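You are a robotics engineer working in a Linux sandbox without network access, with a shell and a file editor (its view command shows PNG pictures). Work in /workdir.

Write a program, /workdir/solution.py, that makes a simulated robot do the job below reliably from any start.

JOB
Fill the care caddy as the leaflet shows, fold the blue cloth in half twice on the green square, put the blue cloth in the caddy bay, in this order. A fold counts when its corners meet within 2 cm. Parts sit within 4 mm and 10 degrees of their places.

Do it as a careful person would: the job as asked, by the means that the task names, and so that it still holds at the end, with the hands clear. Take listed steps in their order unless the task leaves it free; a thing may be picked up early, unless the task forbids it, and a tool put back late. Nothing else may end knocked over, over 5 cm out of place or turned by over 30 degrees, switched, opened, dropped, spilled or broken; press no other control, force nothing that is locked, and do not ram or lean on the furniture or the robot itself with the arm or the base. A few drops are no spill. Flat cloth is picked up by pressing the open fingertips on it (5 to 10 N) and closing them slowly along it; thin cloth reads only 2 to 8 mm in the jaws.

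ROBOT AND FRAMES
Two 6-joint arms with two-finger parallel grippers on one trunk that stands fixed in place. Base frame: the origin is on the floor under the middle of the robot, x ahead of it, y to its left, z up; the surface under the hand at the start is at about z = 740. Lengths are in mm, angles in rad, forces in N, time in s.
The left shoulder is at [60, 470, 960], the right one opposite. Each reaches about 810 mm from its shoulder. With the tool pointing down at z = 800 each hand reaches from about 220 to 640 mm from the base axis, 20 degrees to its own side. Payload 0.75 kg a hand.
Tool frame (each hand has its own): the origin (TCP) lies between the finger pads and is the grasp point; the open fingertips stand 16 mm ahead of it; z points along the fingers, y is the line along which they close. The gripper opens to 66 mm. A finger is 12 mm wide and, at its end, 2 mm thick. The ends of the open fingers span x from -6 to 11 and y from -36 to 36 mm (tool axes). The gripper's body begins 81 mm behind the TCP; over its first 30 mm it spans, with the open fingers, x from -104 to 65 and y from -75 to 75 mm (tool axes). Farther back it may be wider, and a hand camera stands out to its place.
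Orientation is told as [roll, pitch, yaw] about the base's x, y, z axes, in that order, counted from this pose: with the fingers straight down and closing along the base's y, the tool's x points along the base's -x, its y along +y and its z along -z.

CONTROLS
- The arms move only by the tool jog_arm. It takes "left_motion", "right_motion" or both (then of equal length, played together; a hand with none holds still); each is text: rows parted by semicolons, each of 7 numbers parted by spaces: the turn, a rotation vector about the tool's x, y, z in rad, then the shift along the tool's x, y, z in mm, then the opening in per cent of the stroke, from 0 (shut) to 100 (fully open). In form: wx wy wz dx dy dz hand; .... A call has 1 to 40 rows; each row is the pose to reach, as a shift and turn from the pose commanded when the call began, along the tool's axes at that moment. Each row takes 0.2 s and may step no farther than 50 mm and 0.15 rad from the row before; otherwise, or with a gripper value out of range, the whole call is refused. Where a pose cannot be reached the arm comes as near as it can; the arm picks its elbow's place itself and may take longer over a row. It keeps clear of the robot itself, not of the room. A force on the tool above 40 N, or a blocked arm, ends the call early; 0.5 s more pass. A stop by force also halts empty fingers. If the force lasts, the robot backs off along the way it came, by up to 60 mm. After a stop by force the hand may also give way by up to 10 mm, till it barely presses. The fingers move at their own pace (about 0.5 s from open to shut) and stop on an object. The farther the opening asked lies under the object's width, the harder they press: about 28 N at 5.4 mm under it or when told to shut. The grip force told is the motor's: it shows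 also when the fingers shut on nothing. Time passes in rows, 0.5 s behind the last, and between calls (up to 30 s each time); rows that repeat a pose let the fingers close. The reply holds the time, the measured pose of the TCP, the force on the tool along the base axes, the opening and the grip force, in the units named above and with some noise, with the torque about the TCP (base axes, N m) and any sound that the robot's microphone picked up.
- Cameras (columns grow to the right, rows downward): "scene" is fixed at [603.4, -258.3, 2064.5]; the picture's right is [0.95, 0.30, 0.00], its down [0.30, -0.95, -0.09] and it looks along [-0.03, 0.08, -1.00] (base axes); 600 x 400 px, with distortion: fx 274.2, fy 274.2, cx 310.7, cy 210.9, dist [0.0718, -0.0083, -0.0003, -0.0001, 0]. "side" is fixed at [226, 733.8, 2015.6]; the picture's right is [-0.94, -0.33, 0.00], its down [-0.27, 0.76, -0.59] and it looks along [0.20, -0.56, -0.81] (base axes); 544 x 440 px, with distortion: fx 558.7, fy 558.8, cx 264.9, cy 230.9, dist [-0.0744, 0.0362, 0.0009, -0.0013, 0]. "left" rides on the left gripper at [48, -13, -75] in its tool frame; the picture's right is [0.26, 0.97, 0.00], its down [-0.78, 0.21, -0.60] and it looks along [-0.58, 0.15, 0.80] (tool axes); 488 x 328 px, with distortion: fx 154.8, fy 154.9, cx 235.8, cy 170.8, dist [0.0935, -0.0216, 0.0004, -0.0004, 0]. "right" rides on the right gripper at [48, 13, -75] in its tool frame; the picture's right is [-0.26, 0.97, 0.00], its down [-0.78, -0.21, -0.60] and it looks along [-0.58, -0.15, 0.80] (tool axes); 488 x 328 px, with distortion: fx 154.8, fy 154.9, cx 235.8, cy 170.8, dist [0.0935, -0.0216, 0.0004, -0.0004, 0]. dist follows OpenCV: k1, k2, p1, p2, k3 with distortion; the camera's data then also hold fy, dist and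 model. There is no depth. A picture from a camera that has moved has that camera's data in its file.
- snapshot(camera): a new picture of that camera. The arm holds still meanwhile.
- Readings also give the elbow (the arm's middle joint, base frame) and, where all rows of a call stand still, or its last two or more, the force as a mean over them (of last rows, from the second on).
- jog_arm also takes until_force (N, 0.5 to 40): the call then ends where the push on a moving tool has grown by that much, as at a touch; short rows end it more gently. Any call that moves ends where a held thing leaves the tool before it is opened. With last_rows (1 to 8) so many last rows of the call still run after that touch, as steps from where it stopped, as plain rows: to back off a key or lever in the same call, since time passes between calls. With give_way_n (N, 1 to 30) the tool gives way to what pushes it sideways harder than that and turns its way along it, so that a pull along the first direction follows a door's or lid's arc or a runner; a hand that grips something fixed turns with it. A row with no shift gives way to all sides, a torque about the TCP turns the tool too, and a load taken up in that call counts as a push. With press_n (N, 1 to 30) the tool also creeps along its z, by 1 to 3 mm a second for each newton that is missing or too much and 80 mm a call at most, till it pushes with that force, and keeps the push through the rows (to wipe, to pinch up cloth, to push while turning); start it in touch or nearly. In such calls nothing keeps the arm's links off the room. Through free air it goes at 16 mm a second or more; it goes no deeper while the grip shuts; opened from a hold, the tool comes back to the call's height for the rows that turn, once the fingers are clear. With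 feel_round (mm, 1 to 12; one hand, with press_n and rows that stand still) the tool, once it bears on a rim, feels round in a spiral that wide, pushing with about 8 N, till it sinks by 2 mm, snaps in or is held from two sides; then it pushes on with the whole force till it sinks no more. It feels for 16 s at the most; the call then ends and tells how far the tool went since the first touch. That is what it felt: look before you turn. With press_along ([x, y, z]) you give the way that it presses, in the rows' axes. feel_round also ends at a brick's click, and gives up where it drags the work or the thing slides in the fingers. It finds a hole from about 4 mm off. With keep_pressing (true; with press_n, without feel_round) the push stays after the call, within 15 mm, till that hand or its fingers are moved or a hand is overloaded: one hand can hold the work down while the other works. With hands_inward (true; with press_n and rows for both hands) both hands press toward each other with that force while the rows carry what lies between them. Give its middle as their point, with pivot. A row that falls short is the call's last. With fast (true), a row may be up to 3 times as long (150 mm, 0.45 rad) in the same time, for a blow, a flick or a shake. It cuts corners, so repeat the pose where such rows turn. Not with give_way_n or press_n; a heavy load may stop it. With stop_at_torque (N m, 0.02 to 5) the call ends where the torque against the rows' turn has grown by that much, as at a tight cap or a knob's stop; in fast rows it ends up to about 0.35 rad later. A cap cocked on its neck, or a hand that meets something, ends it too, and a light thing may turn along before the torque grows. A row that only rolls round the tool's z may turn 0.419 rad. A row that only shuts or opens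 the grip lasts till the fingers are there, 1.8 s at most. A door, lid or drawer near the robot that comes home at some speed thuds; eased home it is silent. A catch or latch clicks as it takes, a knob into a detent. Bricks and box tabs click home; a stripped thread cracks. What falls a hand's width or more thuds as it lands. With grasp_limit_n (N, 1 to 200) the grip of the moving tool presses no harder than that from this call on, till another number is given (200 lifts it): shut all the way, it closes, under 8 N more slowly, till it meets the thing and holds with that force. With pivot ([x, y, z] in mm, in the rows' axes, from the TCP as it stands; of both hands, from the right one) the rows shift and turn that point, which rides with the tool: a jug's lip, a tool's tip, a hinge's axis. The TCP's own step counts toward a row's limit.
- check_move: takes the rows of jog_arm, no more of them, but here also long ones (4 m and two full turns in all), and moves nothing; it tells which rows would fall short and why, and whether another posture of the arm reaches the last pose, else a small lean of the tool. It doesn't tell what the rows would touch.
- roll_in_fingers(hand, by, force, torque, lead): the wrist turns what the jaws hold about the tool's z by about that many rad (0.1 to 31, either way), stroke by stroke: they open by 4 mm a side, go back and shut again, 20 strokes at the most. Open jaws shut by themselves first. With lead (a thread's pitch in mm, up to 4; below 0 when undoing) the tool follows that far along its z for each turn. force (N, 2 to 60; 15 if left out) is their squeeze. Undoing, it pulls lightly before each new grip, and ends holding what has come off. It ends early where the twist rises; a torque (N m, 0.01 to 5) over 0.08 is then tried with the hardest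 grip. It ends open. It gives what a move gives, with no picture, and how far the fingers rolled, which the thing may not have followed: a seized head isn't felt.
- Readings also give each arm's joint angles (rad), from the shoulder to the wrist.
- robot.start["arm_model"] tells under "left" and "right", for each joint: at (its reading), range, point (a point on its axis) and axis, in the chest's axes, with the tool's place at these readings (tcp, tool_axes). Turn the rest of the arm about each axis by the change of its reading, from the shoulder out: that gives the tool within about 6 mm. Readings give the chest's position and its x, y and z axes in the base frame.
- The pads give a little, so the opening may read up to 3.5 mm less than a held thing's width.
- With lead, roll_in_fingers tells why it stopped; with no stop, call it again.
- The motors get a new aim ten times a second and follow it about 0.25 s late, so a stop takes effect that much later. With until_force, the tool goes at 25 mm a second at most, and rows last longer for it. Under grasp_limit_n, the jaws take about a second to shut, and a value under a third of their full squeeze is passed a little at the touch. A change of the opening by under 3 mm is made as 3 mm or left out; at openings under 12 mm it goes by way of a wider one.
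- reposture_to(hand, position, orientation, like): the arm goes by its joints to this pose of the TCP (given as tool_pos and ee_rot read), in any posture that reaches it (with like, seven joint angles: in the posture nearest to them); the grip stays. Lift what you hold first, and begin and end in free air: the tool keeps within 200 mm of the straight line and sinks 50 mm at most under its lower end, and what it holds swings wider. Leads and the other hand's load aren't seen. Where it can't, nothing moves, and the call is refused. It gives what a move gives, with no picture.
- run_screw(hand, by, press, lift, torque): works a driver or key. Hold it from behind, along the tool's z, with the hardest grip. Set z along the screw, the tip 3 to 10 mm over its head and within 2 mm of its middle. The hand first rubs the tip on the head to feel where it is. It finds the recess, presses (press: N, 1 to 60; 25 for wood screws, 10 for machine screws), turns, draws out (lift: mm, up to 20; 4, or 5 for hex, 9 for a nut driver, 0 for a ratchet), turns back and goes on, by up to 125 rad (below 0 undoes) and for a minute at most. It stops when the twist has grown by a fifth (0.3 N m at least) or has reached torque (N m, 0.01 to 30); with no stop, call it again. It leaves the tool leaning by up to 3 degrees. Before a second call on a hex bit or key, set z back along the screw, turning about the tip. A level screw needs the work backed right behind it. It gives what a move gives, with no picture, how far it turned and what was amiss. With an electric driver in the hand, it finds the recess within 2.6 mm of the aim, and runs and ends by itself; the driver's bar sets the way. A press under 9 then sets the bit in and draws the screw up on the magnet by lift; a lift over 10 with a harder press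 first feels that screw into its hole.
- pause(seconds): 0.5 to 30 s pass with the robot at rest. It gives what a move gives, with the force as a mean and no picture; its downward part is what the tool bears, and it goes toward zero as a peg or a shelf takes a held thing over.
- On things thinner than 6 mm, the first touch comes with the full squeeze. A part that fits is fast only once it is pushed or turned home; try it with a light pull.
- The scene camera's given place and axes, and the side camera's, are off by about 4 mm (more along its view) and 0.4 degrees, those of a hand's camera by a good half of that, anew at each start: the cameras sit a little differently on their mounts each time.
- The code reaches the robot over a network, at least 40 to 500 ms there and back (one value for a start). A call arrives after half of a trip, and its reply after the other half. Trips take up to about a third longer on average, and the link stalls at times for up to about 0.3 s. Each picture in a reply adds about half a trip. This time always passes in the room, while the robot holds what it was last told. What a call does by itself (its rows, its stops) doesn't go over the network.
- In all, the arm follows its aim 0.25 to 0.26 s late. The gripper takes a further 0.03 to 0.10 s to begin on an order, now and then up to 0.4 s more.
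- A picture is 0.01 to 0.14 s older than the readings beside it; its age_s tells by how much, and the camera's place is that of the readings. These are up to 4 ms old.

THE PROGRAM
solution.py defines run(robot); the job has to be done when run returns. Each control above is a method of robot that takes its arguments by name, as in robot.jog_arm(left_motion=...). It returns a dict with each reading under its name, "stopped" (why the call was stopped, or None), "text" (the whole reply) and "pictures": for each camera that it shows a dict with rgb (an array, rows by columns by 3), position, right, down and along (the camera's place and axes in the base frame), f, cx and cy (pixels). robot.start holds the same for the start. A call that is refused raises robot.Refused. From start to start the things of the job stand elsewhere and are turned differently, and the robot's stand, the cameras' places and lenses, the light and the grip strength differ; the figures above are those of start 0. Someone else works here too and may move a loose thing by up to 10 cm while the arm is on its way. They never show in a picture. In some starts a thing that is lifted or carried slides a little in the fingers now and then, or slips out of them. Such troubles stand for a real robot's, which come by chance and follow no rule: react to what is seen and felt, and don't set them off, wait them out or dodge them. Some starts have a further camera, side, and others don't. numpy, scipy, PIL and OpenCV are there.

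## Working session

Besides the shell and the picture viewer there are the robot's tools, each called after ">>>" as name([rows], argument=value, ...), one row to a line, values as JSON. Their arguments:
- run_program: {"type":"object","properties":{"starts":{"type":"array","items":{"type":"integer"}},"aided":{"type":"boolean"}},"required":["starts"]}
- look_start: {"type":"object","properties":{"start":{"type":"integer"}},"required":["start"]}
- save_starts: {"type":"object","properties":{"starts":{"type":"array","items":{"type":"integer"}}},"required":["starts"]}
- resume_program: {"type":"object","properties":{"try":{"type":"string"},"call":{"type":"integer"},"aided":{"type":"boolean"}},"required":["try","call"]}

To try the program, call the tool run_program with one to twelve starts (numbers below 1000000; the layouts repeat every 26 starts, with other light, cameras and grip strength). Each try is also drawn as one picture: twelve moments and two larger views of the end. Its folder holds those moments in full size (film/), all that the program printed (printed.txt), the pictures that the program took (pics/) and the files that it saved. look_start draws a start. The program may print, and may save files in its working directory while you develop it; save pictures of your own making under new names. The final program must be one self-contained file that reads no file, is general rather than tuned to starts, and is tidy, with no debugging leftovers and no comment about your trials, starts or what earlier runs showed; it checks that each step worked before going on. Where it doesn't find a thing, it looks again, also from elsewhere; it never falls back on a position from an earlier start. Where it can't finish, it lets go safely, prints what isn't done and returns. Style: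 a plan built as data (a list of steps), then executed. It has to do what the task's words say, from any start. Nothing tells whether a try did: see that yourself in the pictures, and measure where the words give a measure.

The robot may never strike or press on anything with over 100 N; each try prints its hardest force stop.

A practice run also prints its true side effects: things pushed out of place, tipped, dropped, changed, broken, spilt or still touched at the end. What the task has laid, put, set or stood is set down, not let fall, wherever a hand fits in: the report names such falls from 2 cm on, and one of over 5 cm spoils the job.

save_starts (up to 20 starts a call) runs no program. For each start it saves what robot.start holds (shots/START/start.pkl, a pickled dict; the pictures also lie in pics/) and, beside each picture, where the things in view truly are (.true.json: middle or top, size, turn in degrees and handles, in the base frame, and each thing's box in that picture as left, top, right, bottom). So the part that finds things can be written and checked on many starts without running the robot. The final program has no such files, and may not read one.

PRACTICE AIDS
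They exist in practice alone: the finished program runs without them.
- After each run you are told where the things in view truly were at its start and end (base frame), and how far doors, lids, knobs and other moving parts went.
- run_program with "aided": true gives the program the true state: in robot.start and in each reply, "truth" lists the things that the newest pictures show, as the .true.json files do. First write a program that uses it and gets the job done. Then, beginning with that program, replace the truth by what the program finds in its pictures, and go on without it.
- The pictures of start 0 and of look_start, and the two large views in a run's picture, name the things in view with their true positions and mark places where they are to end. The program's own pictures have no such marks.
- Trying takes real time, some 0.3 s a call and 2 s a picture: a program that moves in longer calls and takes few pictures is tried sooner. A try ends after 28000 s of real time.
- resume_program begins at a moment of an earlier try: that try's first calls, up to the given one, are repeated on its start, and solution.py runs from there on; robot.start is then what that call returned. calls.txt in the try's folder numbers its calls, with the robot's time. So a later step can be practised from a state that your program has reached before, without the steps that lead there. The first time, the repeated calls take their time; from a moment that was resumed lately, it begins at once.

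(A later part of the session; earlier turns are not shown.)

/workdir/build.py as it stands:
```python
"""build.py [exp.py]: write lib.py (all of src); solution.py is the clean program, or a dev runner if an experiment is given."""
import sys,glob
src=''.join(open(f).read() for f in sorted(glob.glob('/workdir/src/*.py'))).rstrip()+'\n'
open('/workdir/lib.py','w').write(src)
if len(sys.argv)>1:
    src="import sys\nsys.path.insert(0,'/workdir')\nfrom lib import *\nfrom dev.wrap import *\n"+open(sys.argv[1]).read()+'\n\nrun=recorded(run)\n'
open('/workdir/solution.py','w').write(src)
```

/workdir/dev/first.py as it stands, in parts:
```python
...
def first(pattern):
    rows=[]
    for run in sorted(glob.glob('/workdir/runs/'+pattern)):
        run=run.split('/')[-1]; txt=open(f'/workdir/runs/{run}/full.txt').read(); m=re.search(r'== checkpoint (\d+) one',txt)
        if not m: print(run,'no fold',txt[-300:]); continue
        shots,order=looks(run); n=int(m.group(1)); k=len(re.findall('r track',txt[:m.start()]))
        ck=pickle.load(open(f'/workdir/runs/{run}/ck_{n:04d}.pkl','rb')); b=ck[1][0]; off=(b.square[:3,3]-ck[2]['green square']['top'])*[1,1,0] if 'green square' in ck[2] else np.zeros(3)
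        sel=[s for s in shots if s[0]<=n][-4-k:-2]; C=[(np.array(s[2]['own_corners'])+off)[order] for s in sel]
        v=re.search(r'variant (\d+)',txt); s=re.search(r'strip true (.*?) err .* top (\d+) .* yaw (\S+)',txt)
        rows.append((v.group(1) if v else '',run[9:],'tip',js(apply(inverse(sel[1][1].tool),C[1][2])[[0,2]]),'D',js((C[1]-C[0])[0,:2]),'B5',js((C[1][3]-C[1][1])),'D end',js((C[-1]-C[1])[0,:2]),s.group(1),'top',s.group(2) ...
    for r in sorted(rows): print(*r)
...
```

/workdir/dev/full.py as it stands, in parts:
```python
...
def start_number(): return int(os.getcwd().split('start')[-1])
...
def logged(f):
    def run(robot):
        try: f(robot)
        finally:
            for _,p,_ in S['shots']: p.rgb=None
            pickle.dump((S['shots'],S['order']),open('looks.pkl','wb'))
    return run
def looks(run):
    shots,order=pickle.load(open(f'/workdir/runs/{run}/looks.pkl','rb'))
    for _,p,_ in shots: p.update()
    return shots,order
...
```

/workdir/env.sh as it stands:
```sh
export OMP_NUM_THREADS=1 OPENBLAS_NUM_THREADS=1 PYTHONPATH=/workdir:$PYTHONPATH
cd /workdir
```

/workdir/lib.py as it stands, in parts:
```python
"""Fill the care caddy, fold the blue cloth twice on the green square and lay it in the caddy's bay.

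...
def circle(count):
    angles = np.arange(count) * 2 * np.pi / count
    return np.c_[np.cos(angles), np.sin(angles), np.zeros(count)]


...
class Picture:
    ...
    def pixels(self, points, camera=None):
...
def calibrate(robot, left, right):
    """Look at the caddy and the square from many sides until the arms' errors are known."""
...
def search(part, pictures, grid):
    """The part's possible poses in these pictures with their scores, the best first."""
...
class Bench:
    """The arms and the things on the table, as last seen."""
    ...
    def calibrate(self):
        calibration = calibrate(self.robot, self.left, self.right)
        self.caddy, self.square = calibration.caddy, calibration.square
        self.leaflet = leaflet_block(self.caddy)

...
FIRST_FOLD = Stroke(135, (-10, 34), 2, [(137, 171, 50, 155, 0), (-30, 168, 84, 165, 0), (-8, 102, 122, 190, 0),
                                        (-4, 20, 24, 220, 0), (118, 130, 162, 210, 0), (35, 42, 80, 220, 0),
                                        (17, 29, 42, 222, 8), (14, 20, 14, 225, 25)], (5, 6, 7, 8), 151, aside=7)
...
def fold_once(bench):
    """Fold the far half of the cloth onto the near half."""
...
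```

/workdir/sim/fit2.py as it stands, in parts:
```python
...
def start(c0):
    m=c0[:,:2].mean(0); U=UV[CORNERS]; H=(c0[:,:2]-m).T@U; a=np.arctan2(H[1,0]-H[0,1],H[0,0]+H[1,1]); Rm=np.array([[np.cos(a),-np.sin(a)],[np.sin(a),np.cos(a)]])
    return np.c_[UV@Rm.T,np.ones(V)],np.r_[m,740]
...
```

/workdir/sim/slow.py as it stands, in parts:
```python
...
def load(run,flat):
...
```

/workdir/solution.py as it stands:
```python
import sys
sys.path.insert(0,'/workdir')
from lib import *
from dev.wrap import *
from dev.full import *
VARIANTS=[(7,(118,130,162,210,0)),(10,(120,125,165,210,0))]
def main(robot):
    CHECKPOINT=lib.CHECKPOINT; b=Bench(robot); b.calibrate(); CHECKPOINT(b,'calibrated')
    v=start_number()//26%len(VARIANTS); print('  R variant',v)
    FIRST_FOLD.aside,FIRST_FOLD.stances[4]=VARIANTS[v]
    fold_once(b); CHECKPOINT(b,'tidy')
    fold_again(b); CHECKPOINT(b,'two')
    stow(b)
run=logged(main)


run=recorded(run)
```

View /tmp/a.png

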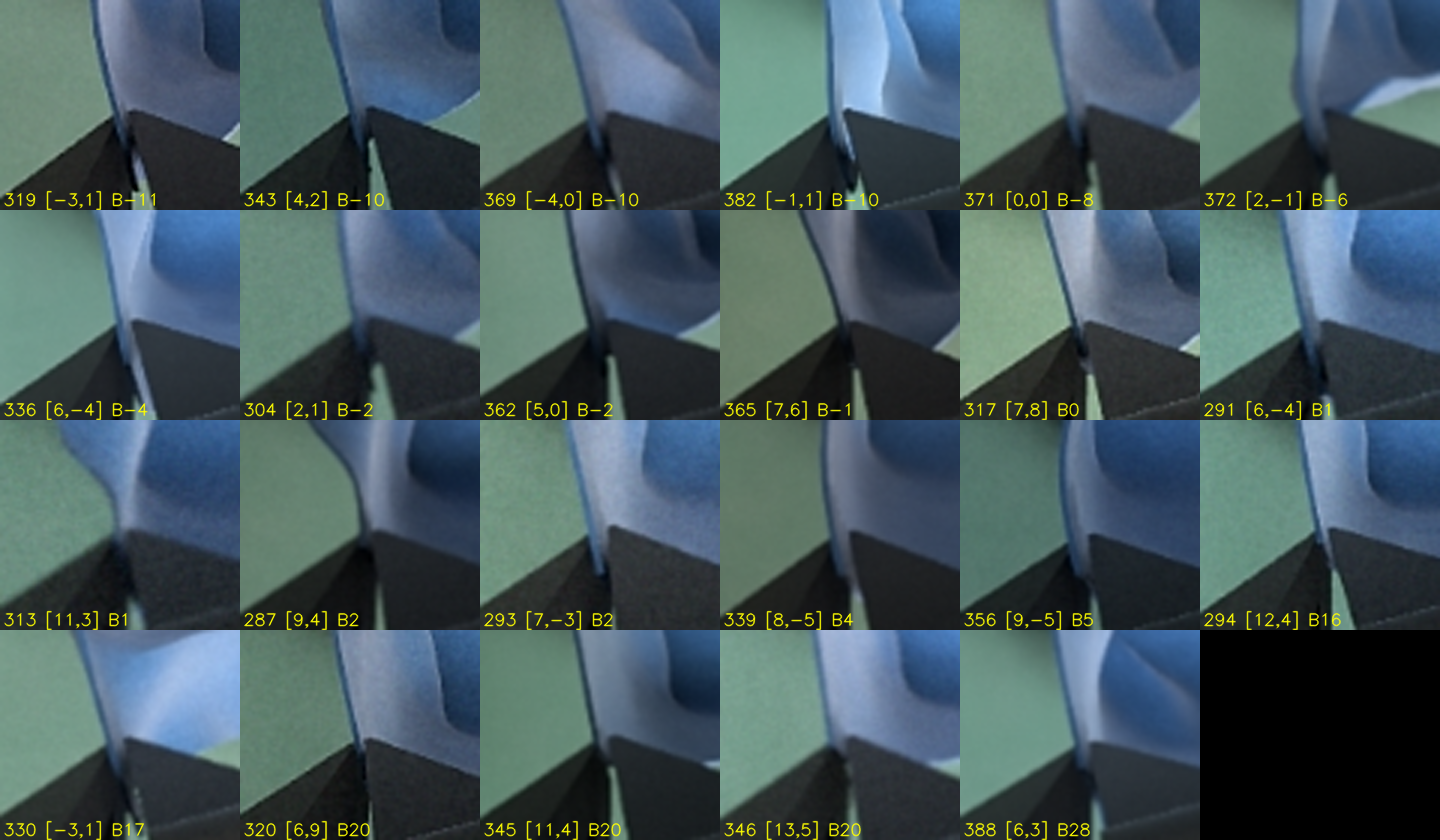

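```bash
cd /workdir && . ./env.sh && cat > /tmp/v5.py <<'E'
from dev.full import *
import sys,re
ims=[]
for run in ['107_start319','108_start343','108_start369','108_start365','107_start291','107_start293','108_start356','108_start345']:
    txt=open(f'/workdir/runs/{run}/full.txt').read(); m=re.search(r'== checkpoint (\d+) one',txt)
    shots,order=looks(run); n=int(m.group(1)); k=len(re.findall('r track',txt[:m.start()]))
    ck=pickle.load(open(f'/workdir/runs/{run}/ck_{n:04d}.pkl','rb')); b=ck[1][0]; off=(b.square[:3,3]-ck[2]['green square']['top'])*[1,1,0]
    sel=[s for s in shots if s[0]<=n][-4-k:-2]; C=[(np.array(s[2]['own_corners'])+off)[order] for s in sel]
    col=[]
    for j in (1,2):
        p=sel[j][1]; im=np.ascontiguousarray(p.raw[:,:,::-1]).copy()
        for nm,c in zip('DCAB',C[j]):
            u,v=p.pixels(c).astype(int); cv2.putText(im,nm,(u,v),0,0.4,(0,255,255),1,16); cv2.circle(im,(u,v),1,(0,0,255),-1)
        im=im[:250,100:460]; cv2.putText(im,run[-3:],(3,15),0,0.55,(0,255,255),1,16); col.append(im)
    ims.append(np.vstack(col))
cv2.imwrite('/tmp/a.png',np.vstack([np.hstack(ims[:4]),np.hstack(ims[4:])]))
E
python /tmp/v5.py
```

```text
(no output)
```

View /tmp/a.png

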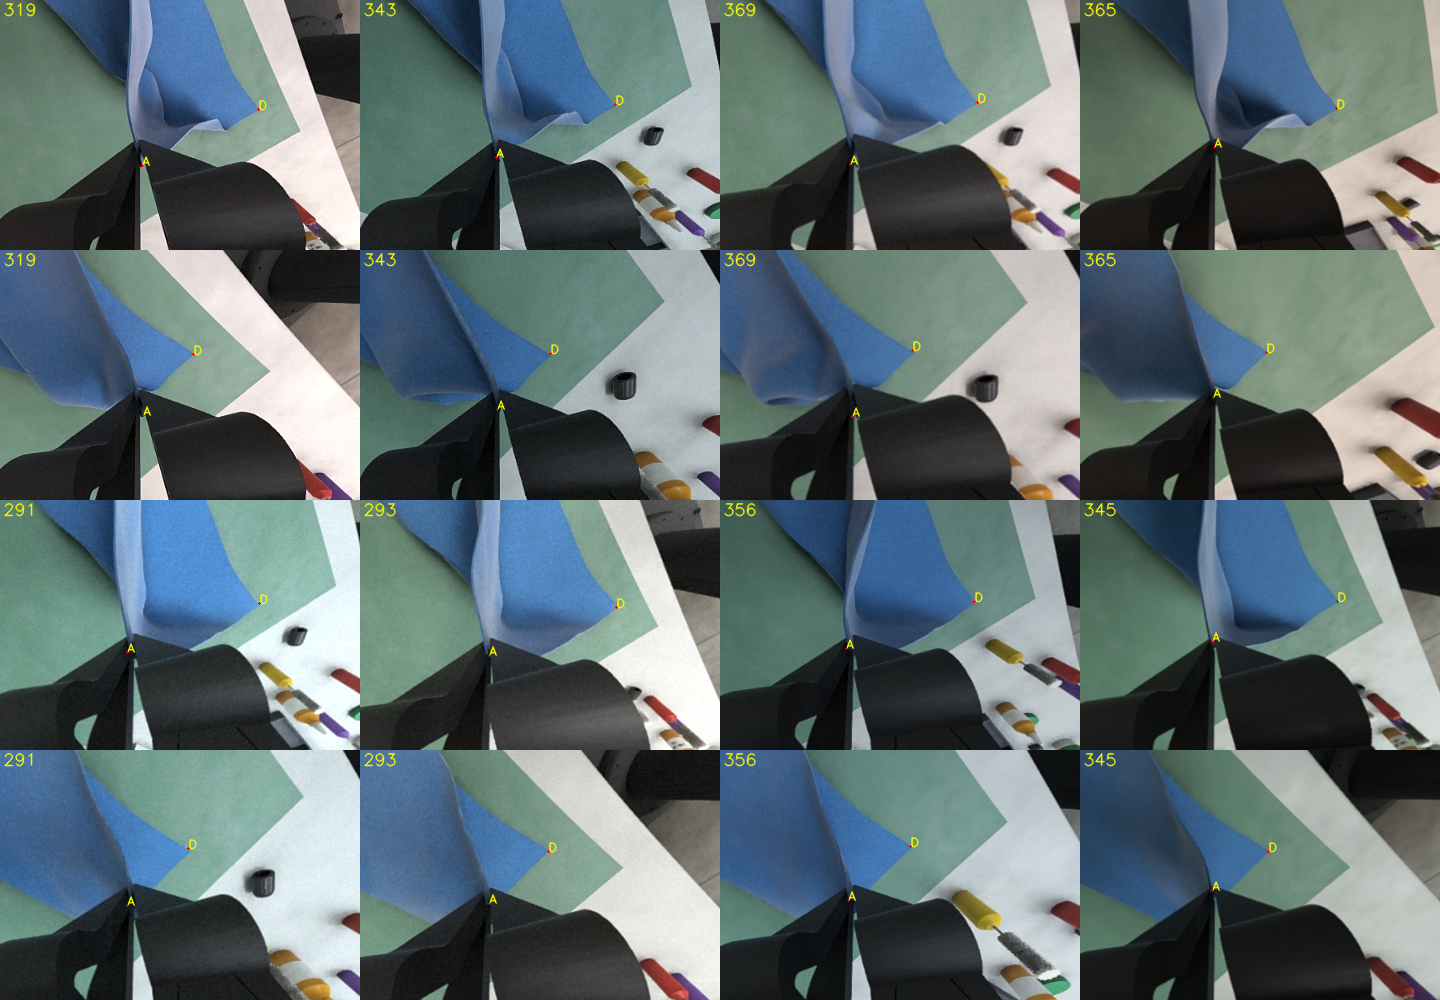

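```bash
cd /workdir && . ./env.sh && cat > exp/c5.py <<'E'
from dev.full import *
VARIANTS=[(7,(132,150,168,210,0)),(7,(155,148,150,210,0))]
def main(robot):
    CHECKPOINT=lib.CHECKPOINT; b=Bench(robot); b.calibrate(); CHECKPOINT(b,'calibrated')
    v=start_number()//26%len(VARIANTS); print('  R variant',v)
    FIRST_FOLD.aside,FIRST_FOLD.stances[4]=VARIANTS[v]
    lib.even_up=lambda b: True
    fold_once(b)
run=logged(main)
E
python build.py exp/c5.py; cat > /tmp/v5.py <<'E'
from dev.full import *
import sys,re
ims=[]
for run in sorted(glob.glob('/workdir/runs/'+sys.argv[1])):
    run=run.split('/')[-1]
    txt=open(f'/workdir/runs/{run}/full.txt').read(); m=re.search(r'== checkpoint (\d+) one',txt)
    if not m: continue
    shots,order=looks(run); n=int(m.group(1)); k=len(re.findall('r track',txt[:m.start()]))
    ck=pickle.load(open(f'/workdir/runs/{run}/ck_{n:04d}.pkl','rb')); b=ck[1][0]; off=(b.square[:3,3]-ck[2]['green square']['top'])*[1,1,0]
    sel=[s for s in shots if s[0]<=n][-4-k:-2]; C=[(np.array(s[2]['own_corners'])+off)[order] for s in sel]
    col=[]
    for j in eval(sys.argv[2]):
        p=sel[j][1]; im=np.ascontiguousarray(p.raw[:,:,::-1]).copy()
        for nm,c in zip('DCAB',C[j]):
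            u,v=p.pixels(c).astype(int); cv2.putText(im,nm,(u,v),0,0.4,(0,255,255),1,16); cv2.circle(im,(u,v),1,(0,0,255),-1)
        im=im[:190,150:390]; cv2.putText(im,run[9:],(3,15),0,0.55,(0,255,255),1,16); col.append(im)
    ims.append(np.vstack(col))
ims+=[ims[0]*0]*(-len(ims)%6)
cv2.imwrite('/tmp/a.png',np.vstack([np.hstack(ims[i:i+6]) for i in range(0,len(ims),6)]))
E
```

```text
(no output)
```

>>> run_program(starts=[391,395,397,398,408,414,417,421,423,424,434,440], aided=true)

```text
start 391: the program ran to its end; ended at 215 s after 84 calls; force stops 0; side effects: none; picture: runs/109_start391/film.png
truly, at the start (base frame, mm): grease tub middle [318.0, 280.0, 764.0], turned 23.0 degrees; oil bottle middle [314.0, 113.0, 785.0], turned -151.0 degrees; red nozzle brush middle [277.0, -146.0, 793.0], turned -61.0 degrees; yellow nozzle brush middle [325.0, -76.0, 793.0], turned -124.0 degrees; purple nozzle brush middle [327.0, 33.0, 793.0], turned -76.0 degrees; grease tub lid middle [275.0, 195.0, 746.0], turned 81.0 degrees; oil bottle cap middle [294.0, -17.0, 749.0], turned 88.0 degrees; blue cloth middle [452.0, -188.0, 741.0], its own corners [[265.0, -106.0, 741.0], [363.0, -365.0, 741.0], [630.0, -271.0, 741.0], [529.0, -8.0, 743.0]], 100% lying open; green square top [527.0, -515.0, 740.0], turned 90.0 degrees; caddy bay top [462.0, 100.0, 744.0], turned 90.0 degrees; care caddy middle [462.0, 155.0, 750.0], turned -90.0 degrees
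truly, at the end (base frame, mm): grease tub middle [318.0, 280.0, 764.0], turned 23.0 degrees; oil bottle middle [314.0, 113.0, 785.0], turned -151.0 degrees; red nozzle brush middle [277.0, -146.0, 793.0], turned -61.0 degrees; yellow nozzle brush middle [325.0, -76.0, 793.0], turned -124.0 degrees; purple nozzle brush middle [327.0, 33.0, 793.0], turned -76.0 degrees; grease tub lid middle [275.0, 195.0, 746.0], turned 81.0 degrees; oil bottle cap middle [294.0, -17.0, 749.0], turned 88.0 degrees; blue cloth middle [398.0, -473.0, 743.0], its own corners [[354.0, -316.0, 741.0], [331.0, -596.0, 741.0], [330.0, -618.0, 741.0], [307.0, -362.0, 741.0]], 57% lying open; green square top [527.0, -515.0, 740.0], turned 90.0 degrees; caddy bay top [462.0, 100.0, 744.0], turned 90.0 degrees; folded orange t-shirt middle [448.0, -979.0, 749.0], turned -91.0 degrees; folded orange t-shirt middle [431.0, -984.0, 769.0], turned -89.0 degrees; seal tin middle [422.0, 717.0, 750.0], turned -78.0 degrees; fuse carton middle [512.0, 713.0, 750.0], turned -96.0 degrees; care caddy middle [462.0, 155.0, 750.0], turned -90.0 degrees; filter cartridge middle [602.0, 718.0, 750.0], turned -90.0 degrees
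truly, parts that move: white spares box right front ear turns from 90 (shut) to 0 (open) degrees: -0 at the start, -0 to -0 on the way, -0 at the end

start 395: the program ran to its end; ended at 234 s after 99 calls; force stops 0; side effects: none; picture: runs/109_start395/film.png
truly, at the start (base frame, mm): grease tub middle [310.0, 216.0, 764.0], turned 100.0 degrees; oil bottle middle [394.0, -87.0, 785.0], turned 147.0 degrees; red nozzle brush middle [308.0, -87.0, 793.0], turned -75.0 degrees; yellow nozzle brush middle [391.0, -194.0, 793.0], turned -64.0 degrees; purple nozzle brush middle [361.0, 33.0, 793.0], turned -57.0 degrees; grease tub lid middle [294.0, 75.0, 746.0], turned 90.0 degrees; oil bottle cap middle [338.0, -228.0, 749.0], turned 133.0 degrees; blue cloth middle [576.0, -182.0, 741.0], its own corners [[425.0, -46.0, 751.0], [438.0, -324.0, 741.0], [720.0, -314.0, 741.0], [704.0, -33.0, 743.0]], 100% lying open; green square top [577.0, -565.0, 740.0], turned 90.0 degrees; caddy bay top [512.0, 50.0, 744.0], turned 90.0 degrees; care caddy middle [512.0, 105.0, 750.0], turned -90.0 degrees
truly, at the end (base frame, mm): grease tub middle [310.0, 216.0, 764.0], turned 100.0 degrees; oil bottle middle [394.0, -87.0, 785.0], turned 147.0 degrees; red nozzle brush middle [308.0, -87.0, 793.0], turned -75.0 degrees; yellow nozzle brush middle [391.0, -194.0, 793.0], turned -64.0 degrees; purple nozzle brush middle [361.0, 33.0, 793.0], turned -57.0 degrees; grease tub lid middle [294.0, 75.0, 746.0], turned 90.0 degrees; oil bottle cap middle [338.0, -228.0, 749.0], turned 133.0 degrees; blue cloth middle [407.0, -469.0, 745.0], its own corners [[361.0, -314.0, 741.0], [334.0, -594.0, 741.0], [327.0, -601.0, 743.0], [363.0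, -326.0, 743.0]], 52% lying open; green square top [577.0, -565.0, 740.0], turned 90.0 degrees; caddy bay top [512.0, 50.0, 744.0], turned 90.0 degrees; seal tin middle [472.0, 667.0, 750.0], turned -78.0 degrees; fuse carton middle [562.0, 663.0, 750.0], turned -96.0 degrees; folded orange t-shirt middle [498.0, -1029.0, 749.0], turned -91.0 degrees; filter cartridge middle [652.0, 668.0, 750.0], turned -90.0 degrees; folded orange t-shirt middle [481.0, -1034.0, 769.0], turned -89.0 degrees; care caddy middle [512.0, 105.0, 750.0], turned -90.0 degrees
truly, parts that move: white spares box right front ear turns from 90 (shut) to 0 (open) degrees: -0 at the start, -0 to -0 on the way, -0 at the end

start 397: the program ran to its end; ended at 226 s after 94 calls; force stops 0; side effects: none; picture: runs/109_start397/film.png
truly, at the start (base frame, mm): grease tub middle [356.0, 228.0, 764.0], turned 39.0 degrees; oil bottle middle [407.0, 60.0, 785.0], turned 23.0 degrees; red nozzle brush middle [392.0, -102.0, 793.0], turned -92.0 degrees; yellow nozzle brush middle [427.0, -226.0, 793.0], turned -94.0 degrees; purple nozzle brush middle [388.0, -36.0, 793.0], turned -79.0 degrees; grease tub lid middle [385.0, 130.0, 746.0], turned -162.0 degrees; oil bottle cap middle [409.0, -152.0, 749.0], turned 113.0 degrees; blue cloth middle [618.0, -195.0, 741.0], its own corners [[468.0, -53.0, 741.0], [476.0, -334.0, 741.0], [759.0, -332.0, 741.0], [752.0, -51.0, 743.0]], 100% lying open; green square top [627.0, -565.0, 740.0], turned 90.0 degrees; caddy bay top [562.0, 50.0, 744.0], turned 90.0 degrees; care caddy middle [562.0, 105.0, 750.0], turned -90.0 degrees
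truly, at the end (base frame, mm): grease tub middle [356.0, 228.0, 764.0], turned 39.0 degrees; oil bottle middle [407.0, 60.0, 785.0], turned 23.0 degrees; red nozzle brush middle [392.0, -102.0, 793.0], turned -92.0 degrees; yellow nozzle brush middle [427.0, -226.0, 793.0], turned -94.0 degrees; purple nozzle brush middle [388.0, -36.0, 793.0], turned -79.0 degrees; grease tub lid middle [385.0, 130.0, 746.0], turned -162.0 degrees; oil bottle cap middle [409.0, -152.0, 749.0], turned 113.0 degrees; blue cloth middle [423.0, -491.0, 743.0], its own corners [[393.0, -325.0, 741.0], [335.0, -601.0, 741.0], [364.0, -638.0, 741.0], [343.0, -370.0, 741.0]], 57% lying open; green square top [627.0, -565.0, 740.0], turned 90.0 degrees; caddy bay top [562.0, 50.0, 744.0], turned 90.0 degrees; seal tin middle [522.0, 667.0, 750.0], turned -78.0 degrees; fuse carton middle [612.0, 663.0, 750.0], turned -96.0 degrees; folded orange t-shirt middle [548.0, -1029.0, 749.0], turned -91.0 degrees; folded orange t-shirt middle [531.0, -1034.0, 769.0], turned -89.0 degrees
truly, parts that move: white spares box right front ear turns from 90 (shut) to 0 (open) degrees: -0 at the start, -0 to -0 on the way, -0 at the end

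start 398: the program ran to its end; ended at 211 s after 82 calls; force stops 0; side effects: none; picture: runs/109_start398/film.png
truly, at the start (base frame, mm): grease tub middle [379.0, 282.0, 764.0], turned 115.0 degrees; oil bottle middle [372.0, -158.0, 785.0], turned 141.0 degrees; red nozzle brush middle [346.0, 0.0, 793.0], turned -84.0 degrees; yellow nozzle brush middle [412.0, -78.0, 793.0], turned -108.0 degrees; purple nozzle brush middle [459.0, -55.0, 793.0], turned -61.0 degrees; grease tub lid middle [375.0, 120.0, 746.0], turned 73.0 degrees; oil bottle cap middle [383.0, 200.0, 749.0], turned 123.0 degrees; blue cloth middle [621.0, -150.0, 741.0], its own corners [[481.0, 2.0, 741.0], [470.0, -280.0, 741.0], [753.0, -295.0, 741.0], [764.0, -15.0, 743.0]], 100% lying open; green square top [627.0, -515.0, 740.0], turned 90.0 degrees; caddy bay top [562.0, 100.0, 744.0], turned 90.0 degrees; care caddy middle [562.0, 155.0, 750.0], turned -90.0 degrees
truly, at the end (base frame, mm): grease tub middle [379.0, 282.0, 764.0], turned 115.0 degrees; oil bottle middle [372.0, -158.0, 785.0], turned 141.0 degrees; red nozzle brush middle [346.0, 0.0, 793.0], turned -84.0 degrees; yellow nozzle brush middle [412.0, -78.0, 793.0], turned -108.0 degrees; purple nozzle brush middle [459.0, -55.0, 793.0], turned -61.0 degrees; grease tub lid middle [375.0, 120.0, 746.0], turned 73.0 degrees; oil bottle cap middle [383.0, 200.0, 749.0], turned 123.0 degrees; blue cloth middle [428.0, -480.0, 744.0], its own corners [[370.0, -326.0, 741.0], [350.0, -607.0, 741.0], [365.0, -619.0, 742.0], [373.0, -340.0, 743.0]], 51% lying open; green square top [627.0, -515.0, 740.0], turned 90.0 degrees; caddy bay top [562.0, 100.0, 744.0], turned 90.0 degrees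; seal tin middle [522.0, 718.0, 750.0], turned -78.0 degrees; folded orange t-shirt middle [548.0, -979.0, 749.0], turned -91.0 degrees; folded orange t-shirt middle [531.0, -984.0, 769.0], turned -89.0 degrees; care caddy middle [562.0, 155.0, 750.0], turned -90.0 degrees; fuse carton middle [612.0, 713.0, 750.0], turned -96.0 degrees

start 408: the program ran to its end; ended at 217 s after 79 calls; force stops 1, the hardest at 42 N; side effects: none; picture: runs/109_start408/film.png
truly, at the start (base frame, mm): grease tub middle [316.0, 222.0, 764.0], turned -99.0 degrees; oil bottle middle [379.0, -41.0, 785.0], turned 152.0 degrees; red nozzle brush middle [286.0, -123.0, 793.0], turned -121.0 degrees; yellow nozzle brush middle [343.0, -230.0, 793.0], turned -63.0 degrees; purple nozzle brush middle [282.0, -62.0, 793.0], turned -103.0 degrees; grease tub lid middle [363.0, 36.0, 746.0], turned 99.0 degrees; oil bottle cap middle [374.0, 186.0, 749.0], turned 131.0 degrees; blue cloth middle [495.0, -223.0, 741.0], its own corners [[364.0, -64.0, 741.0], [336.0, -344.0, 741.0], [618.0, -376.0, 741.0], [645.0, -97.0, 743.0]], 100% lying open; green square top [577.0, -565.0, 740.0], turned 90.0 degrees; caddy bay top [512.0, 50.0, 744.0], turned 90.0 degrees; care caddy middle [512.0, 105.0, 750.0], turned -90.0 degrees
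truly, at the end (base frame, mm): grease tub middle [316.0, 222.0, 764.0], turned -99.0 degrees; oil bottle middle [379.0, -41.0, 785.0], turned 152.0 degrees; red nozzle brush middle [286.0, -123.0, 793.0], turned -121.0 degrees; yellow nozzle brush middle [387.0, -266.0, 750.0], turned -130.0 degrees; purple nozzle brush middle [282.0, -62.0, 793.0], turned -103.0 degrees; grease tub lid middle [363.0, 36.0, 746.0], turned 99.0 degrees; oil bottle cap middle [374.0, 186.0, 749.0], turned 131.0 degrees; blue cloth middle [410.0, -454.0, 743.0], its own corners [[354.0, -305.0, 741.0], [336.0, -586.0, 741.0], [332.0, -587.0, 742.0], [356.0, -310.0, 743.0]], 54% lying open; green square top [577.0, -565.0, 740.0], turned 90.0 degrees; caddy bay top [512.0, 50.0, 744.0], turned 90.0 degrees; seal tin middle [472.0, 667.0, 750.0], turned -78.0 degrees; care caddy middle [512.0, 105.0, 750.0], turned -90.0 degrees; folded orange t-shirt middle [498.0, -1029.0, 749.0], turned -91.0 degrees; folded orange t-shirt middle [481.0, -1034.0, 769.0], turned -89.0 degrees
truly, parts that move: white spares box right front ear turns from 90 (shut) to 0 (open) degrees: -0 at the start, -0 to -0 on the way, -0 at the end

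start 414: the program ran to its end; ended at 202 s after 82 calls; force stops 0; side effects: none; picture: runs/109_start414/film.png
truly, at the start (base frame, mm): grease tub middle [373.0, 199.0, 764.0], turned 75.0 degrees; oil bottle middle [365.0, 24.0, 785.0], turned -178.0 degrees; red nozzle brush middle [331.0, -69.0, 793.0], turned -57.0 degrees; yellow nozzle brush middle [345.0, -159.0, 793.0], turned -97.0 degrees; purple nozzle brush middle [284.0, -88.0, 793.0], turned -58.0 degrees; grease tub lid middle [318.0, 100.0, 746.0], turned 104.0 degrees; oil bottle cap middle [329.0, -208.0, 749.0], turned 140.0 degrees; blue cloth middle [506.0, -219.0, 741.0], its own corners [[357.0, -76.0, 741.0], [363.0, -357.0, 741.0], [646.0, -356.0, 741.0], [641.0, -76.0, 743.0]], 100% lying open; green square top [577.0, -565.0, 740.0], turned 90.0 degrees; caddy bay top [512.0, 50.0, 744.0], turned 90.0 degrees; care caddy middle [512.0, 105.0, 750.0], turned -90.0 degrees
truly, at the end (base frame, mm): grease tub middle [373.0, 199.0, 764.0], turned 75.0 degrees; oil bottle middle [365.0, 24.0, 785.0], turned -178.0 degrees; red nozzle brush middle [331.0, -69.0, 793.0], turned -57.0 degrees; yellow nozzle brush middle [345.0, -159.0, 793.0], turned -97.0 degrees; purple nozzle brush middle [284.0, -88.0, 793.0], turned -58.0 degrees; grease tub lid middle [318.0, 100.0, 746.0], turned 104.0 degrees; oil bottle cap middle [329.0, -208.0, 749.0], turned -78.0 degrees; blue cloth middle [402.0, -459.0, 747.0], its own corners [[358.0, -305.0, 741.0], [333.0, -584.0, 741.0], [409.0, -583.0, 744.0], [366.0, -315.0, 762.0]], 43% lying open; green square top [577.0, -565.0, 740.0], turned 90.0 degrees; caddy bay top [512.0, 50.0, 744.0], turned 90.0 degrees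; seal tin middle [472.0, 668.0, 750.0], turned -78.0 degrees; fuse carton middle [562.0, 663.0, 750.0], turned -96.0 degrees; white spares box right front ear middle [479.0, 771.0, 741.0], turned to -0.0 degrees (shut 90.0, open 0.0); care caddy middle [512.0, 105.0, 750.0], turned -90.0 degrees
truly, parts that move: white spares box right front ear turns from 90 (shut) to 0 (open) degrees: -0 at the start, -0 to -0 on the way, -0 at the end

start 417: the program ran to its end; ended at 198 s after 81 calls; force stops 0; side effects: none; picture: runs/109_start417/film.png
truly, at the start (base frame, mm): grease tub middle [318.0, 280.0, 764.0], turned 23.0 degrees; oil bottle middle [314.0, 113.0, 785.0], turned -151.0 degrees; red nozzle brush middle [277.0, -146.0, 793.0], turned -61.0 degrees; yellow nozzle brush middle [325.0, -76.0, 793.0], turned -124.0 degrees; purple nozzle brush middle [327.0, 33.0, 793.0], turned -76.0 degrees; grease tub lid middle [275.0, 195.0, 746.0], turned 81.0 degrees; oil bottle cap middle [294.0, -17.0, 749.0], turned 88.0 degrees; blue cloth middle [452.0, -188.0, 741.0], its own corners [[265.0, -106.0, 741.0], [363.0, -365.0, 741.0], [630.0, -271.0, 741.0], [529.0, -8.0, 743.0]], 100% lying open; green square top [527.0, -515.0, 740.0], turned 90.0 degrees; caddy bay top [462.0, 100.0, 744.0], turned 90.0 degrees; care caddy middle [462.0, 155.0, 750.0], turned -90.0 degrees
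truly, at the end (base frame, mm): grease tub middle [318.0, 280.0, 764.0], turned 23.0 degrees; oil bottle middle [314.0, 113.0, 785.0], turned -151.0 degrees; red nozzle brush middle [277.0, -146.0, 793.0], turned -61.0 degrees; yellow nozzle brush middle [325.0, -76.0, 793.0], turned -124.0 degrees; purple nozzle brush middle [327.0, 33.0, 793.0], turned -76.0 degrees; grease tub lid middle [275.0, 195.0, 746.0], turned 81.0 degrees; oil bottle cap middle [294.0, -17.0, 749.0], turned 88.0 degrees; blue cloth middle [385.0, -470.0, 746.0], its own corners [[331.0, -321.0, 741.0], [332.0, -600.0, 741.0], [307.0, -602.0, 741.0], [341.0, -325.0, 743.0]], 50% lying open; green square top [527.0, -515.0, 740.0], turned 90.0 degrees; caddy bay top [462.0, 100.0, 744.0], turned 90.0 degrees; seal tin middle [422.0, 717.0, 750.0], turned -78.0 degrees; folded orange t-shirt middle [448.0, -979.0, 749.0], turned -91.0 degrees; folded orange t-shirt middle [431.0, -984.0, 769.0], turned -89.0 degrees; fuse carton middle [512.0, 713.0, 750.0], turned -96.0 degrees; care caddy middle [462.0, 155.0, 750.0], turned -90.0 degrees; filter cartridge middle [602.0, 718.0, 750.0], turned -90.0 degrees
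truly, parts that move: white spares box right front ear turns from 90 (shut) to 0 (open) degrees: -0 at the start, -0 to -0 on the way, -0 at the end

start 421: the program ran to its end; ended at 208 s after 84 calls; force stops 0; side effects: none; picture: runs/109_start421/film.png
truly, at the start (base frame, mm): grease tub middle [310.0, 216.0, 764.0], turned 100.0 degrees; oil bottle middle [394.0, -87.0, 785.0], turned 147.0 degrees; red nozzle brush middle [308.0, -87.0, 793.0], turned -75.0 degrees; yellow nozzle brush middle [391.0, -194.0, 793.0], turned -64.0 degrees; purple nozzle brush middle [361.0, 33.0, 793.0], turned -57.0 degrees; grease tub lid middle [294.0, 75.0, 746.0], turned 90.0 degrees; oil bottle cap middle [338.0, -228.0, 749.0], turned 133.0 degrees; blue cloth middle [576.0, -182.0, 741.0], its own corners [[425.0, -46.0, 751.0], [438.0, -324.0, 741.0], [720.0, -314.0, 741.0], [704.0, -33.0, 743.0]], 100% lying open; green square top [577.0, -565.0, 740.0], turned 90.0 degrees; caddy bay top [512.0, 50.0, 744.0], turned 90.0 degrees; care caddy middle [512.0, 105.0, 750.0], turned -90.0 degrees
truly, at the end (base frame, mm): grease tub middle [310.0, 216.0, 764.0], turned 100.0 degrees; oil bottle middle [394.0, -87.0, 785.0], turned 147.0 degrees; red nozzle brush middle [308.0, -87.0, 793.0], turned -75.0 degrees; yellow nozzle brush middle [391.0, -194.0, 793.0], turned -64.0 degrees; purple nozzle brush middle [361.0, 33.0, 793.0], turned -57.0 degrees; grease tub lid middle [294.0, 75.0, 746.0], turned 90.0 degrees; oil bottle cap middle [338.0, -228.0, 749.0], turned 133.0 degrees; blue cloth middle [405.0, -463.0, 746.0], its own corners [[360.0, -308.0, 741.0], [337.0, -587.0, 741.0], [323.0, -593.0, 741.0], [368.0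, -318.0, 743.0]], 51% lying open; green square top [577.0, -565.0, 740.0], turned 90.0 degrees; caddy bay top [512.0, 50.0, 744.0], turned 90.0 degrees; seal tin middle [472.0, 667.0, 750.0], turned -78.0 degrees; fuse carton middle [562.0, 663.0, 750.0], turned -96.0 degrees; folded orange t-shirt middle [498.0, -1029.0, 749.0], turned -91.0 degrees; care caddy middle [512.0, 105.0, 750.0], turned -90.0 degrees; filter cartridge middle [652.0, 668.0, 750.0], turned -90.0 degrees; folded orange t-shirt middle [481.0, -1034.0, 769.0], turned -89.0 degrees
truly, parts that move: white spares box right front ear turns from 90 (shut) to 0 (open) degrees: -0 at the start, -0 to -0 on the way, -0 at the end

start 423: the program ran to its end; ended at 224 s after 92 calls; force stops 0; side effects: none; picture: runs/109_start423/film.png
truly, at the start (base frame, mm): grease tub middle [356.0, 228.0, 764.0], turned 39.0 degrees; oil bottle middle [407.0, 61.0, 785.0], turned 23.0 degrees; red nozzle brush middle [393.0, -102.0, 793.0], turned -92.0 degrees; yellow nozzle brush middle [428.0, -225.0, 793.0], turned -94.0 degrees; purple nozzle brush middle [388.0, -36.0, 793.0], turned -79.0 degrees; grease tub lid middle [385.0, 130.0, 746.0], turned -162.0 degrees; oil bottle cap middle [409.0, -152.0, 749.0], turned 113.0 degrees; blue cloth middle [618.0, -195.0, 741.0], its own corners [[468.0, -53.0, 741.0], [476.0, -334.0, 741.0], [759.0, -331.0, 741.0], [752.0, -50.0, 743.0]], 100% lying open; green square top [627.0, -565.0, 740.0], turned 90.0 degrees; caddy bay top [562.0, 50.0, 744.0], turned 90.0 degrees; care caddy middle [562.0, 105.0, 750.0], turned -90.0 degrees
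truly, at the end (base frame, mm): grease tub middle [356.0, 228.0, 764.0], turned 39.0 degrees; oil bottle middle [407.0, 61.0, 785.0], turned 23.0 degrees; red nozzle brush middle [393.0, -102.0, 793.0], turned -92.0 degrees; yellow nozzle brush middle [428.0, -225.0, 793.0], turned -94.0 degrees; purple nozzle brush middle [388.0, -36.0, 793.0], turned -79.0 degrees; grease tub lid middle [385.0, 130.0, 746.0], turned -162.0 degrees; oil bottle cap middle [409.0, -152.0, 749.0], turned 113.0 degrees; blue cloth middle [413.0, -487.0, 745.0], its own corners [[372.0, -330.0, 741.0], [340.0, -609.0, 741.0], [329.0, -615.0, 743.0], [379.0, -343.0, 743.0]], 51% lying open; green square top [627.0, -565.0, 740.0], turned 90.0 degrees; caddy bay top [562.0, 50.0, 744.0], turned 90.0 degrees; seal tin middle [522.0, 668.0, 750.0], turned -78.0 degrees; white spares box right front ear middle [529.0, 771.0, 741.0], turned to -0.0 degrees (shut 90.0, open 0.0); folded orange t-shirt middle [548.0, -1029.0, 749.0], turned -91.0 degrees; folded orange t-shirt middle [531.0, -1034.0, 769.0], turned -89.0 degrees
truly, parts that move: white spares box right front ear turns from 90 (shut) to 0 (open) degrees: -0 at the start, -0 to -0 on the way, -0 at the end

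start 424: the program ran to its end; ended at 219 s after 91 calls; force stops 0; side effects: none; picture: runs/109_start424/film.png
truly, at the start (base frame, mm): grease tub middle [379.0, 282.0, 764.0], turned 115.0 degrees; oil bottle middle [372.0, -158.0, 785.0], turned 141.0 degrees; red nozzle brush middle [346.0, 0.0, 793.0], turned -84.0 degrees; yellow nozzle brush middle [412.0, -78.0, 793.0], turned -108.0 degrees; purple nozzle brush middle [459.0, -55.0, 793.0], turned -61.0 degrees; grease tub lid middle [375.0, 120.0, 746.0], turned 73.0 degrees; oil bottle cap middle [383.0, 200.0, 749.0], turned 123.0 degrees; blue cloth middle [621.0, -150.0, 741.0], its own corners [[481.0, 1.0, 741.0], [470.0, -280.0, 741.0], [753.0, -296.0, 741.0], [764.0, -15.0, 743.0]], 100% lying open; green square top [627.0, -515.0, 740.0], turned 90.0 degrees; caddy bay top [562.0, 100.0, 744.0], turned 90.0 degrees; care caddy middle [562.0, 155.0, 750.0], turned -90.0 degrees
truly, at the end (base frame, mm): grease tub middle [379.0, 282.0, 764.0], turned 115.0 degrees; oil bottle middle [372.0, -158.0, 785.0], turned 141.0 degrees; red nozzle brush middle [346.0, 0.0, 793.0], turned -84.0 degrees; yellow nozzle brush middle [412.0, -78.0, 793.0], turned -108.0 degrees; purple nozzle brush middle [459.0, -55.0, 793.0], turned -61.0 degrees; grease tub lid middle [375.0, 120.0, 746.0], turned 73.0 degrees; oil bottle cap middle [383.0, 200.0, 749.0], turned 123.0 degrees; blue cloth middle [410.0, -471.0, 744.0], its own corners [[348.0, -321.0, 741.0], [338.0, -603.0, 741.0], [346.0, -611.0, 743.0], [350.0, -333.0, 743.0]], 52% lying open; green square top [627.0, -515.0, 740.0], turned 90.0 degrees; caddy bay top [562.0, 100.0, 744.0], turned 90.0 degrees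; seal tin middle [522.0, 717.0, 750.0], turned -78.0 degrees; folded orange t-shirt middle [548.0, -979.0, 749.0], turned -91.0 degrees; folded orange t-shirt middle [531.0, -984.0, 769.0], turned -89.0 degrees; care caddy middle [562.0, 155.0, 750.0], turned -90.0 degrees; fuse carton middle [612.0, 713.0, 750.0], turned -96.0 degrees

start 434: the program ran to its end; ended at 205 s after 79 calls; force stops 1, the hardest at 41 N; side effects: none; picture: runs/109_start434/film.png
truly, at the start (base frame, mm): grease tub middle [316.0, 222.0, 764.0], turned -99.0 degrees; oil bottle middle [379.0, -41.0, 785.0], turned 152.0 degrees; red nozzle brush middle [286.0, -123.0, 793.0], turned -121.0 degrees; yellow nozzle brush middle [343.0, -230.0, 793.0], turned -63.0 degrees; purple nozzle brush middle [282.0, -62.0, 793.0], turned -103.0 degrees; grease tub lid middle [363.0, 36.0, 746.0], turned 99.0 degrees; oil bottle cap middle [374.0, 186.0, 749.0], turned 131.0 degrees; blue cloth middle [495.0, -223.0, 741.0], its own corners [[364.0, -64.0, 741.0], [336.0, -344.0, 741.0], [618.0, -376.0, 741.0], [645.0, -97.0, 743.0]], 100% lying open; green square top [577.0, -565.0, 740.0], turned 90.0 degrees; caddy bay top [512.0, 50.0, 744.0], turned 90.0 degrees; care caddy middle [512.0, 105.0, 750.0], turned -90.0 degrees
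truly, at the end (base frame, mm): grease tub middle [316.0, 222.0, 764.0], turned -99.0 degrees; oil bottle middle [379.0, -41.0, 785.0], turned 152.0 degrees; red nozzle brush middle [286.0, -123.0, 793.0], turned -121.0 degrees; yellow nozzle brush middle [387.0, -268.0, 750.0], turned -128.0 degrees; purple nozzle brush middle [282.0, -62.0, 793.0], turned -103.0 degrees; grease tub lid middle [363.0, 36.0, 746.0], turned 99.0 degrees; oil bottle cap middle [374.0, 186.0, 749.0], turned 131.0 degrees; blue cloth middle [407.0, -459.0, 745.0], its own corners [[362.0, -304.0, 741.0], [329.0, -584.0, 741.0], [324.0, -585.0, 742.0], [374.0, -311.0, 743.0]], 49% lying open; green square top [577.0, -565.0, 740.0], turned 90.0 degrees; caddy bay top [512.0, 50.0, 744.0], turned 90.0 degrees; seal tin middle [472.0, 667.0, 750.0], turned -78.0 degrees; fuse carton middle [562.0, 663.0, 750.0], turned -96.0 degrees; white spares box right front ear middle [480.0, 770.0, 741.0], turned to -0.0 degrees (shut 90.0, open 0.0); filter cartridge middle [652.0, 668.0, 750.0], turned -90.0 degrees; folded orange t-shirt middle [498.0, -1029.0, 749.0], turned -91.0 degrees; care caddy middle [512.0, 105.0, 750.0], turned -90.0 degrees
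truly, parts that move: white spares box right front ear turns from 90 (shut) to 0 (open) degrees: -0 at the start, -0 to -0 on the way, -0 at the end

start 440: the program ran to its end; ended at 226 s after 81 calls; force stops 0; side effects: none; picture: runs/109_start440/film.png
truly, at the start (base frame, mm): grease tub middle [373.0, 199.0, 764.0], turned 75.0 degrees; oil bottle middle [365.0, 24.0, 785.0], turned -178.0 degrees; red nozzle brush middle [331.0, -69.0, 793.0], turned -57.0 degrees; yellow nozzle brush middle [345.0, -159.0, 793.0], turned -97.0 degrees; purple nozzle brush middle [284.0, -88.0, 793.0], turned -58.0 degrees; grease tub lid middle [318.0, 100.0, 746.0], turned 104.0 degrees; oil bottle cap middle [329.0, -208.0, 749.0], turned 140.0 degrees; blue cloth middle [506.0, -219.0, 741.0], its own corners [[357.0, -76.0, 741.0], [363.0, -357.0, 741.0], [646.0, -356.0, 741.0], [641.0, -76.0, 743.0]], 100% lying open; green square top [577.0, -565.0, 740.0], turned 90.0 degrees; caddy bay top [512.0, 50.0, 744.0], turned 90.0 degrees; care caddy middle [512.0, 105.0, 750.0], turned -90.0 degrees; caddy leaflet middle [747.0, 32.0, 873.0], turned -91.0 degrees
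truly, at the end (base frame, mm): grease tub middle [373.0, 199.0, 764.0], turned 75.0 degrees; oil bottle middle [365.0, 24.0, 785.0], turned -178.0 degrees; red nozzle brush middle [331.0, -69.0, 793.0], turned -57.0 degrees; yellow nozzle brush middle [345.0, -159.0, 793.0], turned -97.0 degrees; purple nozzle brush middle [284.0, -88.0, 793.0], turned -58.0 degrees; grease tub lid middle [318.0, 100.0, 746.0], turned 104.0 degrees; oil bottle cap middle [329.0, -205.0, 749.0], turned 98.0 degrees; blue cloth middle [394.0, -464.0, 745.0], its own corners [[346.0, -311.0, 741.0], [328.0, -589.0, 741.0], [315.0, -597.0, 742.0], [343.0, -318.0, 741.0]], 52% lying open; green square top [577.0, -565.0, 740.0], turned 90.0 degrees; caddy bay top [512.0, 50.0, 744.0], turned 90.0 degrees; seal tin middle [472.0, 668.0, 750.0], turned -78.0 degrees; fuse carton middle [562.0, 663.0, 750.0], turned -96.0 degrees; filter cartridge middle [652.0, 668.0, 750.0], turned -90.0 degrees; care caddy middle [512.0, 105.0, 750.0], turned -90.0 degrees; folded orange t-shirt middle [498.0, -1029.0, 749.0], turned -91.0 degrees; folded orange t-shirt middle [481.0, -1034.0, 769.0], turned -89.0 degrees
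truly, parts that move: white spares box right front ear turns from 90 (shut) to 0 (open) degrees: -0 at the start, -0 to -0 on the way, -0 at the end
```

```bash
cd /workdir && . ./env.sh && python -m dev.first '109_*'; python /tmp/v5.py '109_*' '(1,2)'
```

```text
0 417 tip [-3,0] D [22,12] B5 [-6,-30,5] D end [3,1] A [10,4] B [-25,-2] seen [5,7] [-25,0] top 45 yaw 0
0 421 tip [5,2] D [15,6] B5 [-1,-29,0] D end [4,7] A [9,9] B [-13,-7] seen [7,10] [-2,-1] top 49 yaw -5
0 423 tip [5,6] D [25,12] B5 [-1,-30,0] D end [0,2] A [8,12] B [-10,-7] seen [7,12] [-12,1] top 37 yaw -7
0 424 tip [14,5] D [14,16] B5 [23,-36,0] D end [-4,12] A [2,12] B [8,-8] seen [1,13] [1,2] top 25 yaw -2
0 434 tip [1,-1] D [45,14] B5 [-1,-29,0] D end [-6,6] A [13,6] B [-5,-2] seen [7,7] [-7,2] top 35 yaw -7
0 440 tip [1,-3] D [11,-7] B5 [-1,-30,0] D end [10,18] A [-3,7] B [-12,-9] seen [-7,7] [-22,0] top 38 yaw -4
1 391 tip [7,-5] D [59,16] B5 [-2,-18,2] D end [-12,0] A [-43,50] B [1,-22] seen [-11,0] [-1,2] top 19 yaw -5
1 395 tip [8,8] D [24,8] B5 [1,-25,0] D end [-3,3] A [3,12] B [-6,-8] seen [2,12] [1,2] top 37 yaw -6
1 397 tip [6,0] D [65,18] B5 [29,-29,0] D end [-12,3] A [-40,54] B [36,-30] seen [-16,-13] [1,0] top 21 yaw -12
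1 398 tip [14,4] D [17,14] B5 [32,-37,0] D end [0,2] A [4,14] B [16,-11] seen [6,15] [19,-9] top 30 yaw -4
1 408 tip [6,-2] D [38,11] B5 [-3,-18,3] D end [-12,9] A [2,5] B [-4,-1] seen [-7,-2] [-1,3] top 18 yaw -4
1 414 tip [-2,-1] D [38,14] B5 [-11,-31,10] D end [-3,3] A [9,9] B [76,8] seen [22,24] [27,3] top 38 yaw -5
```

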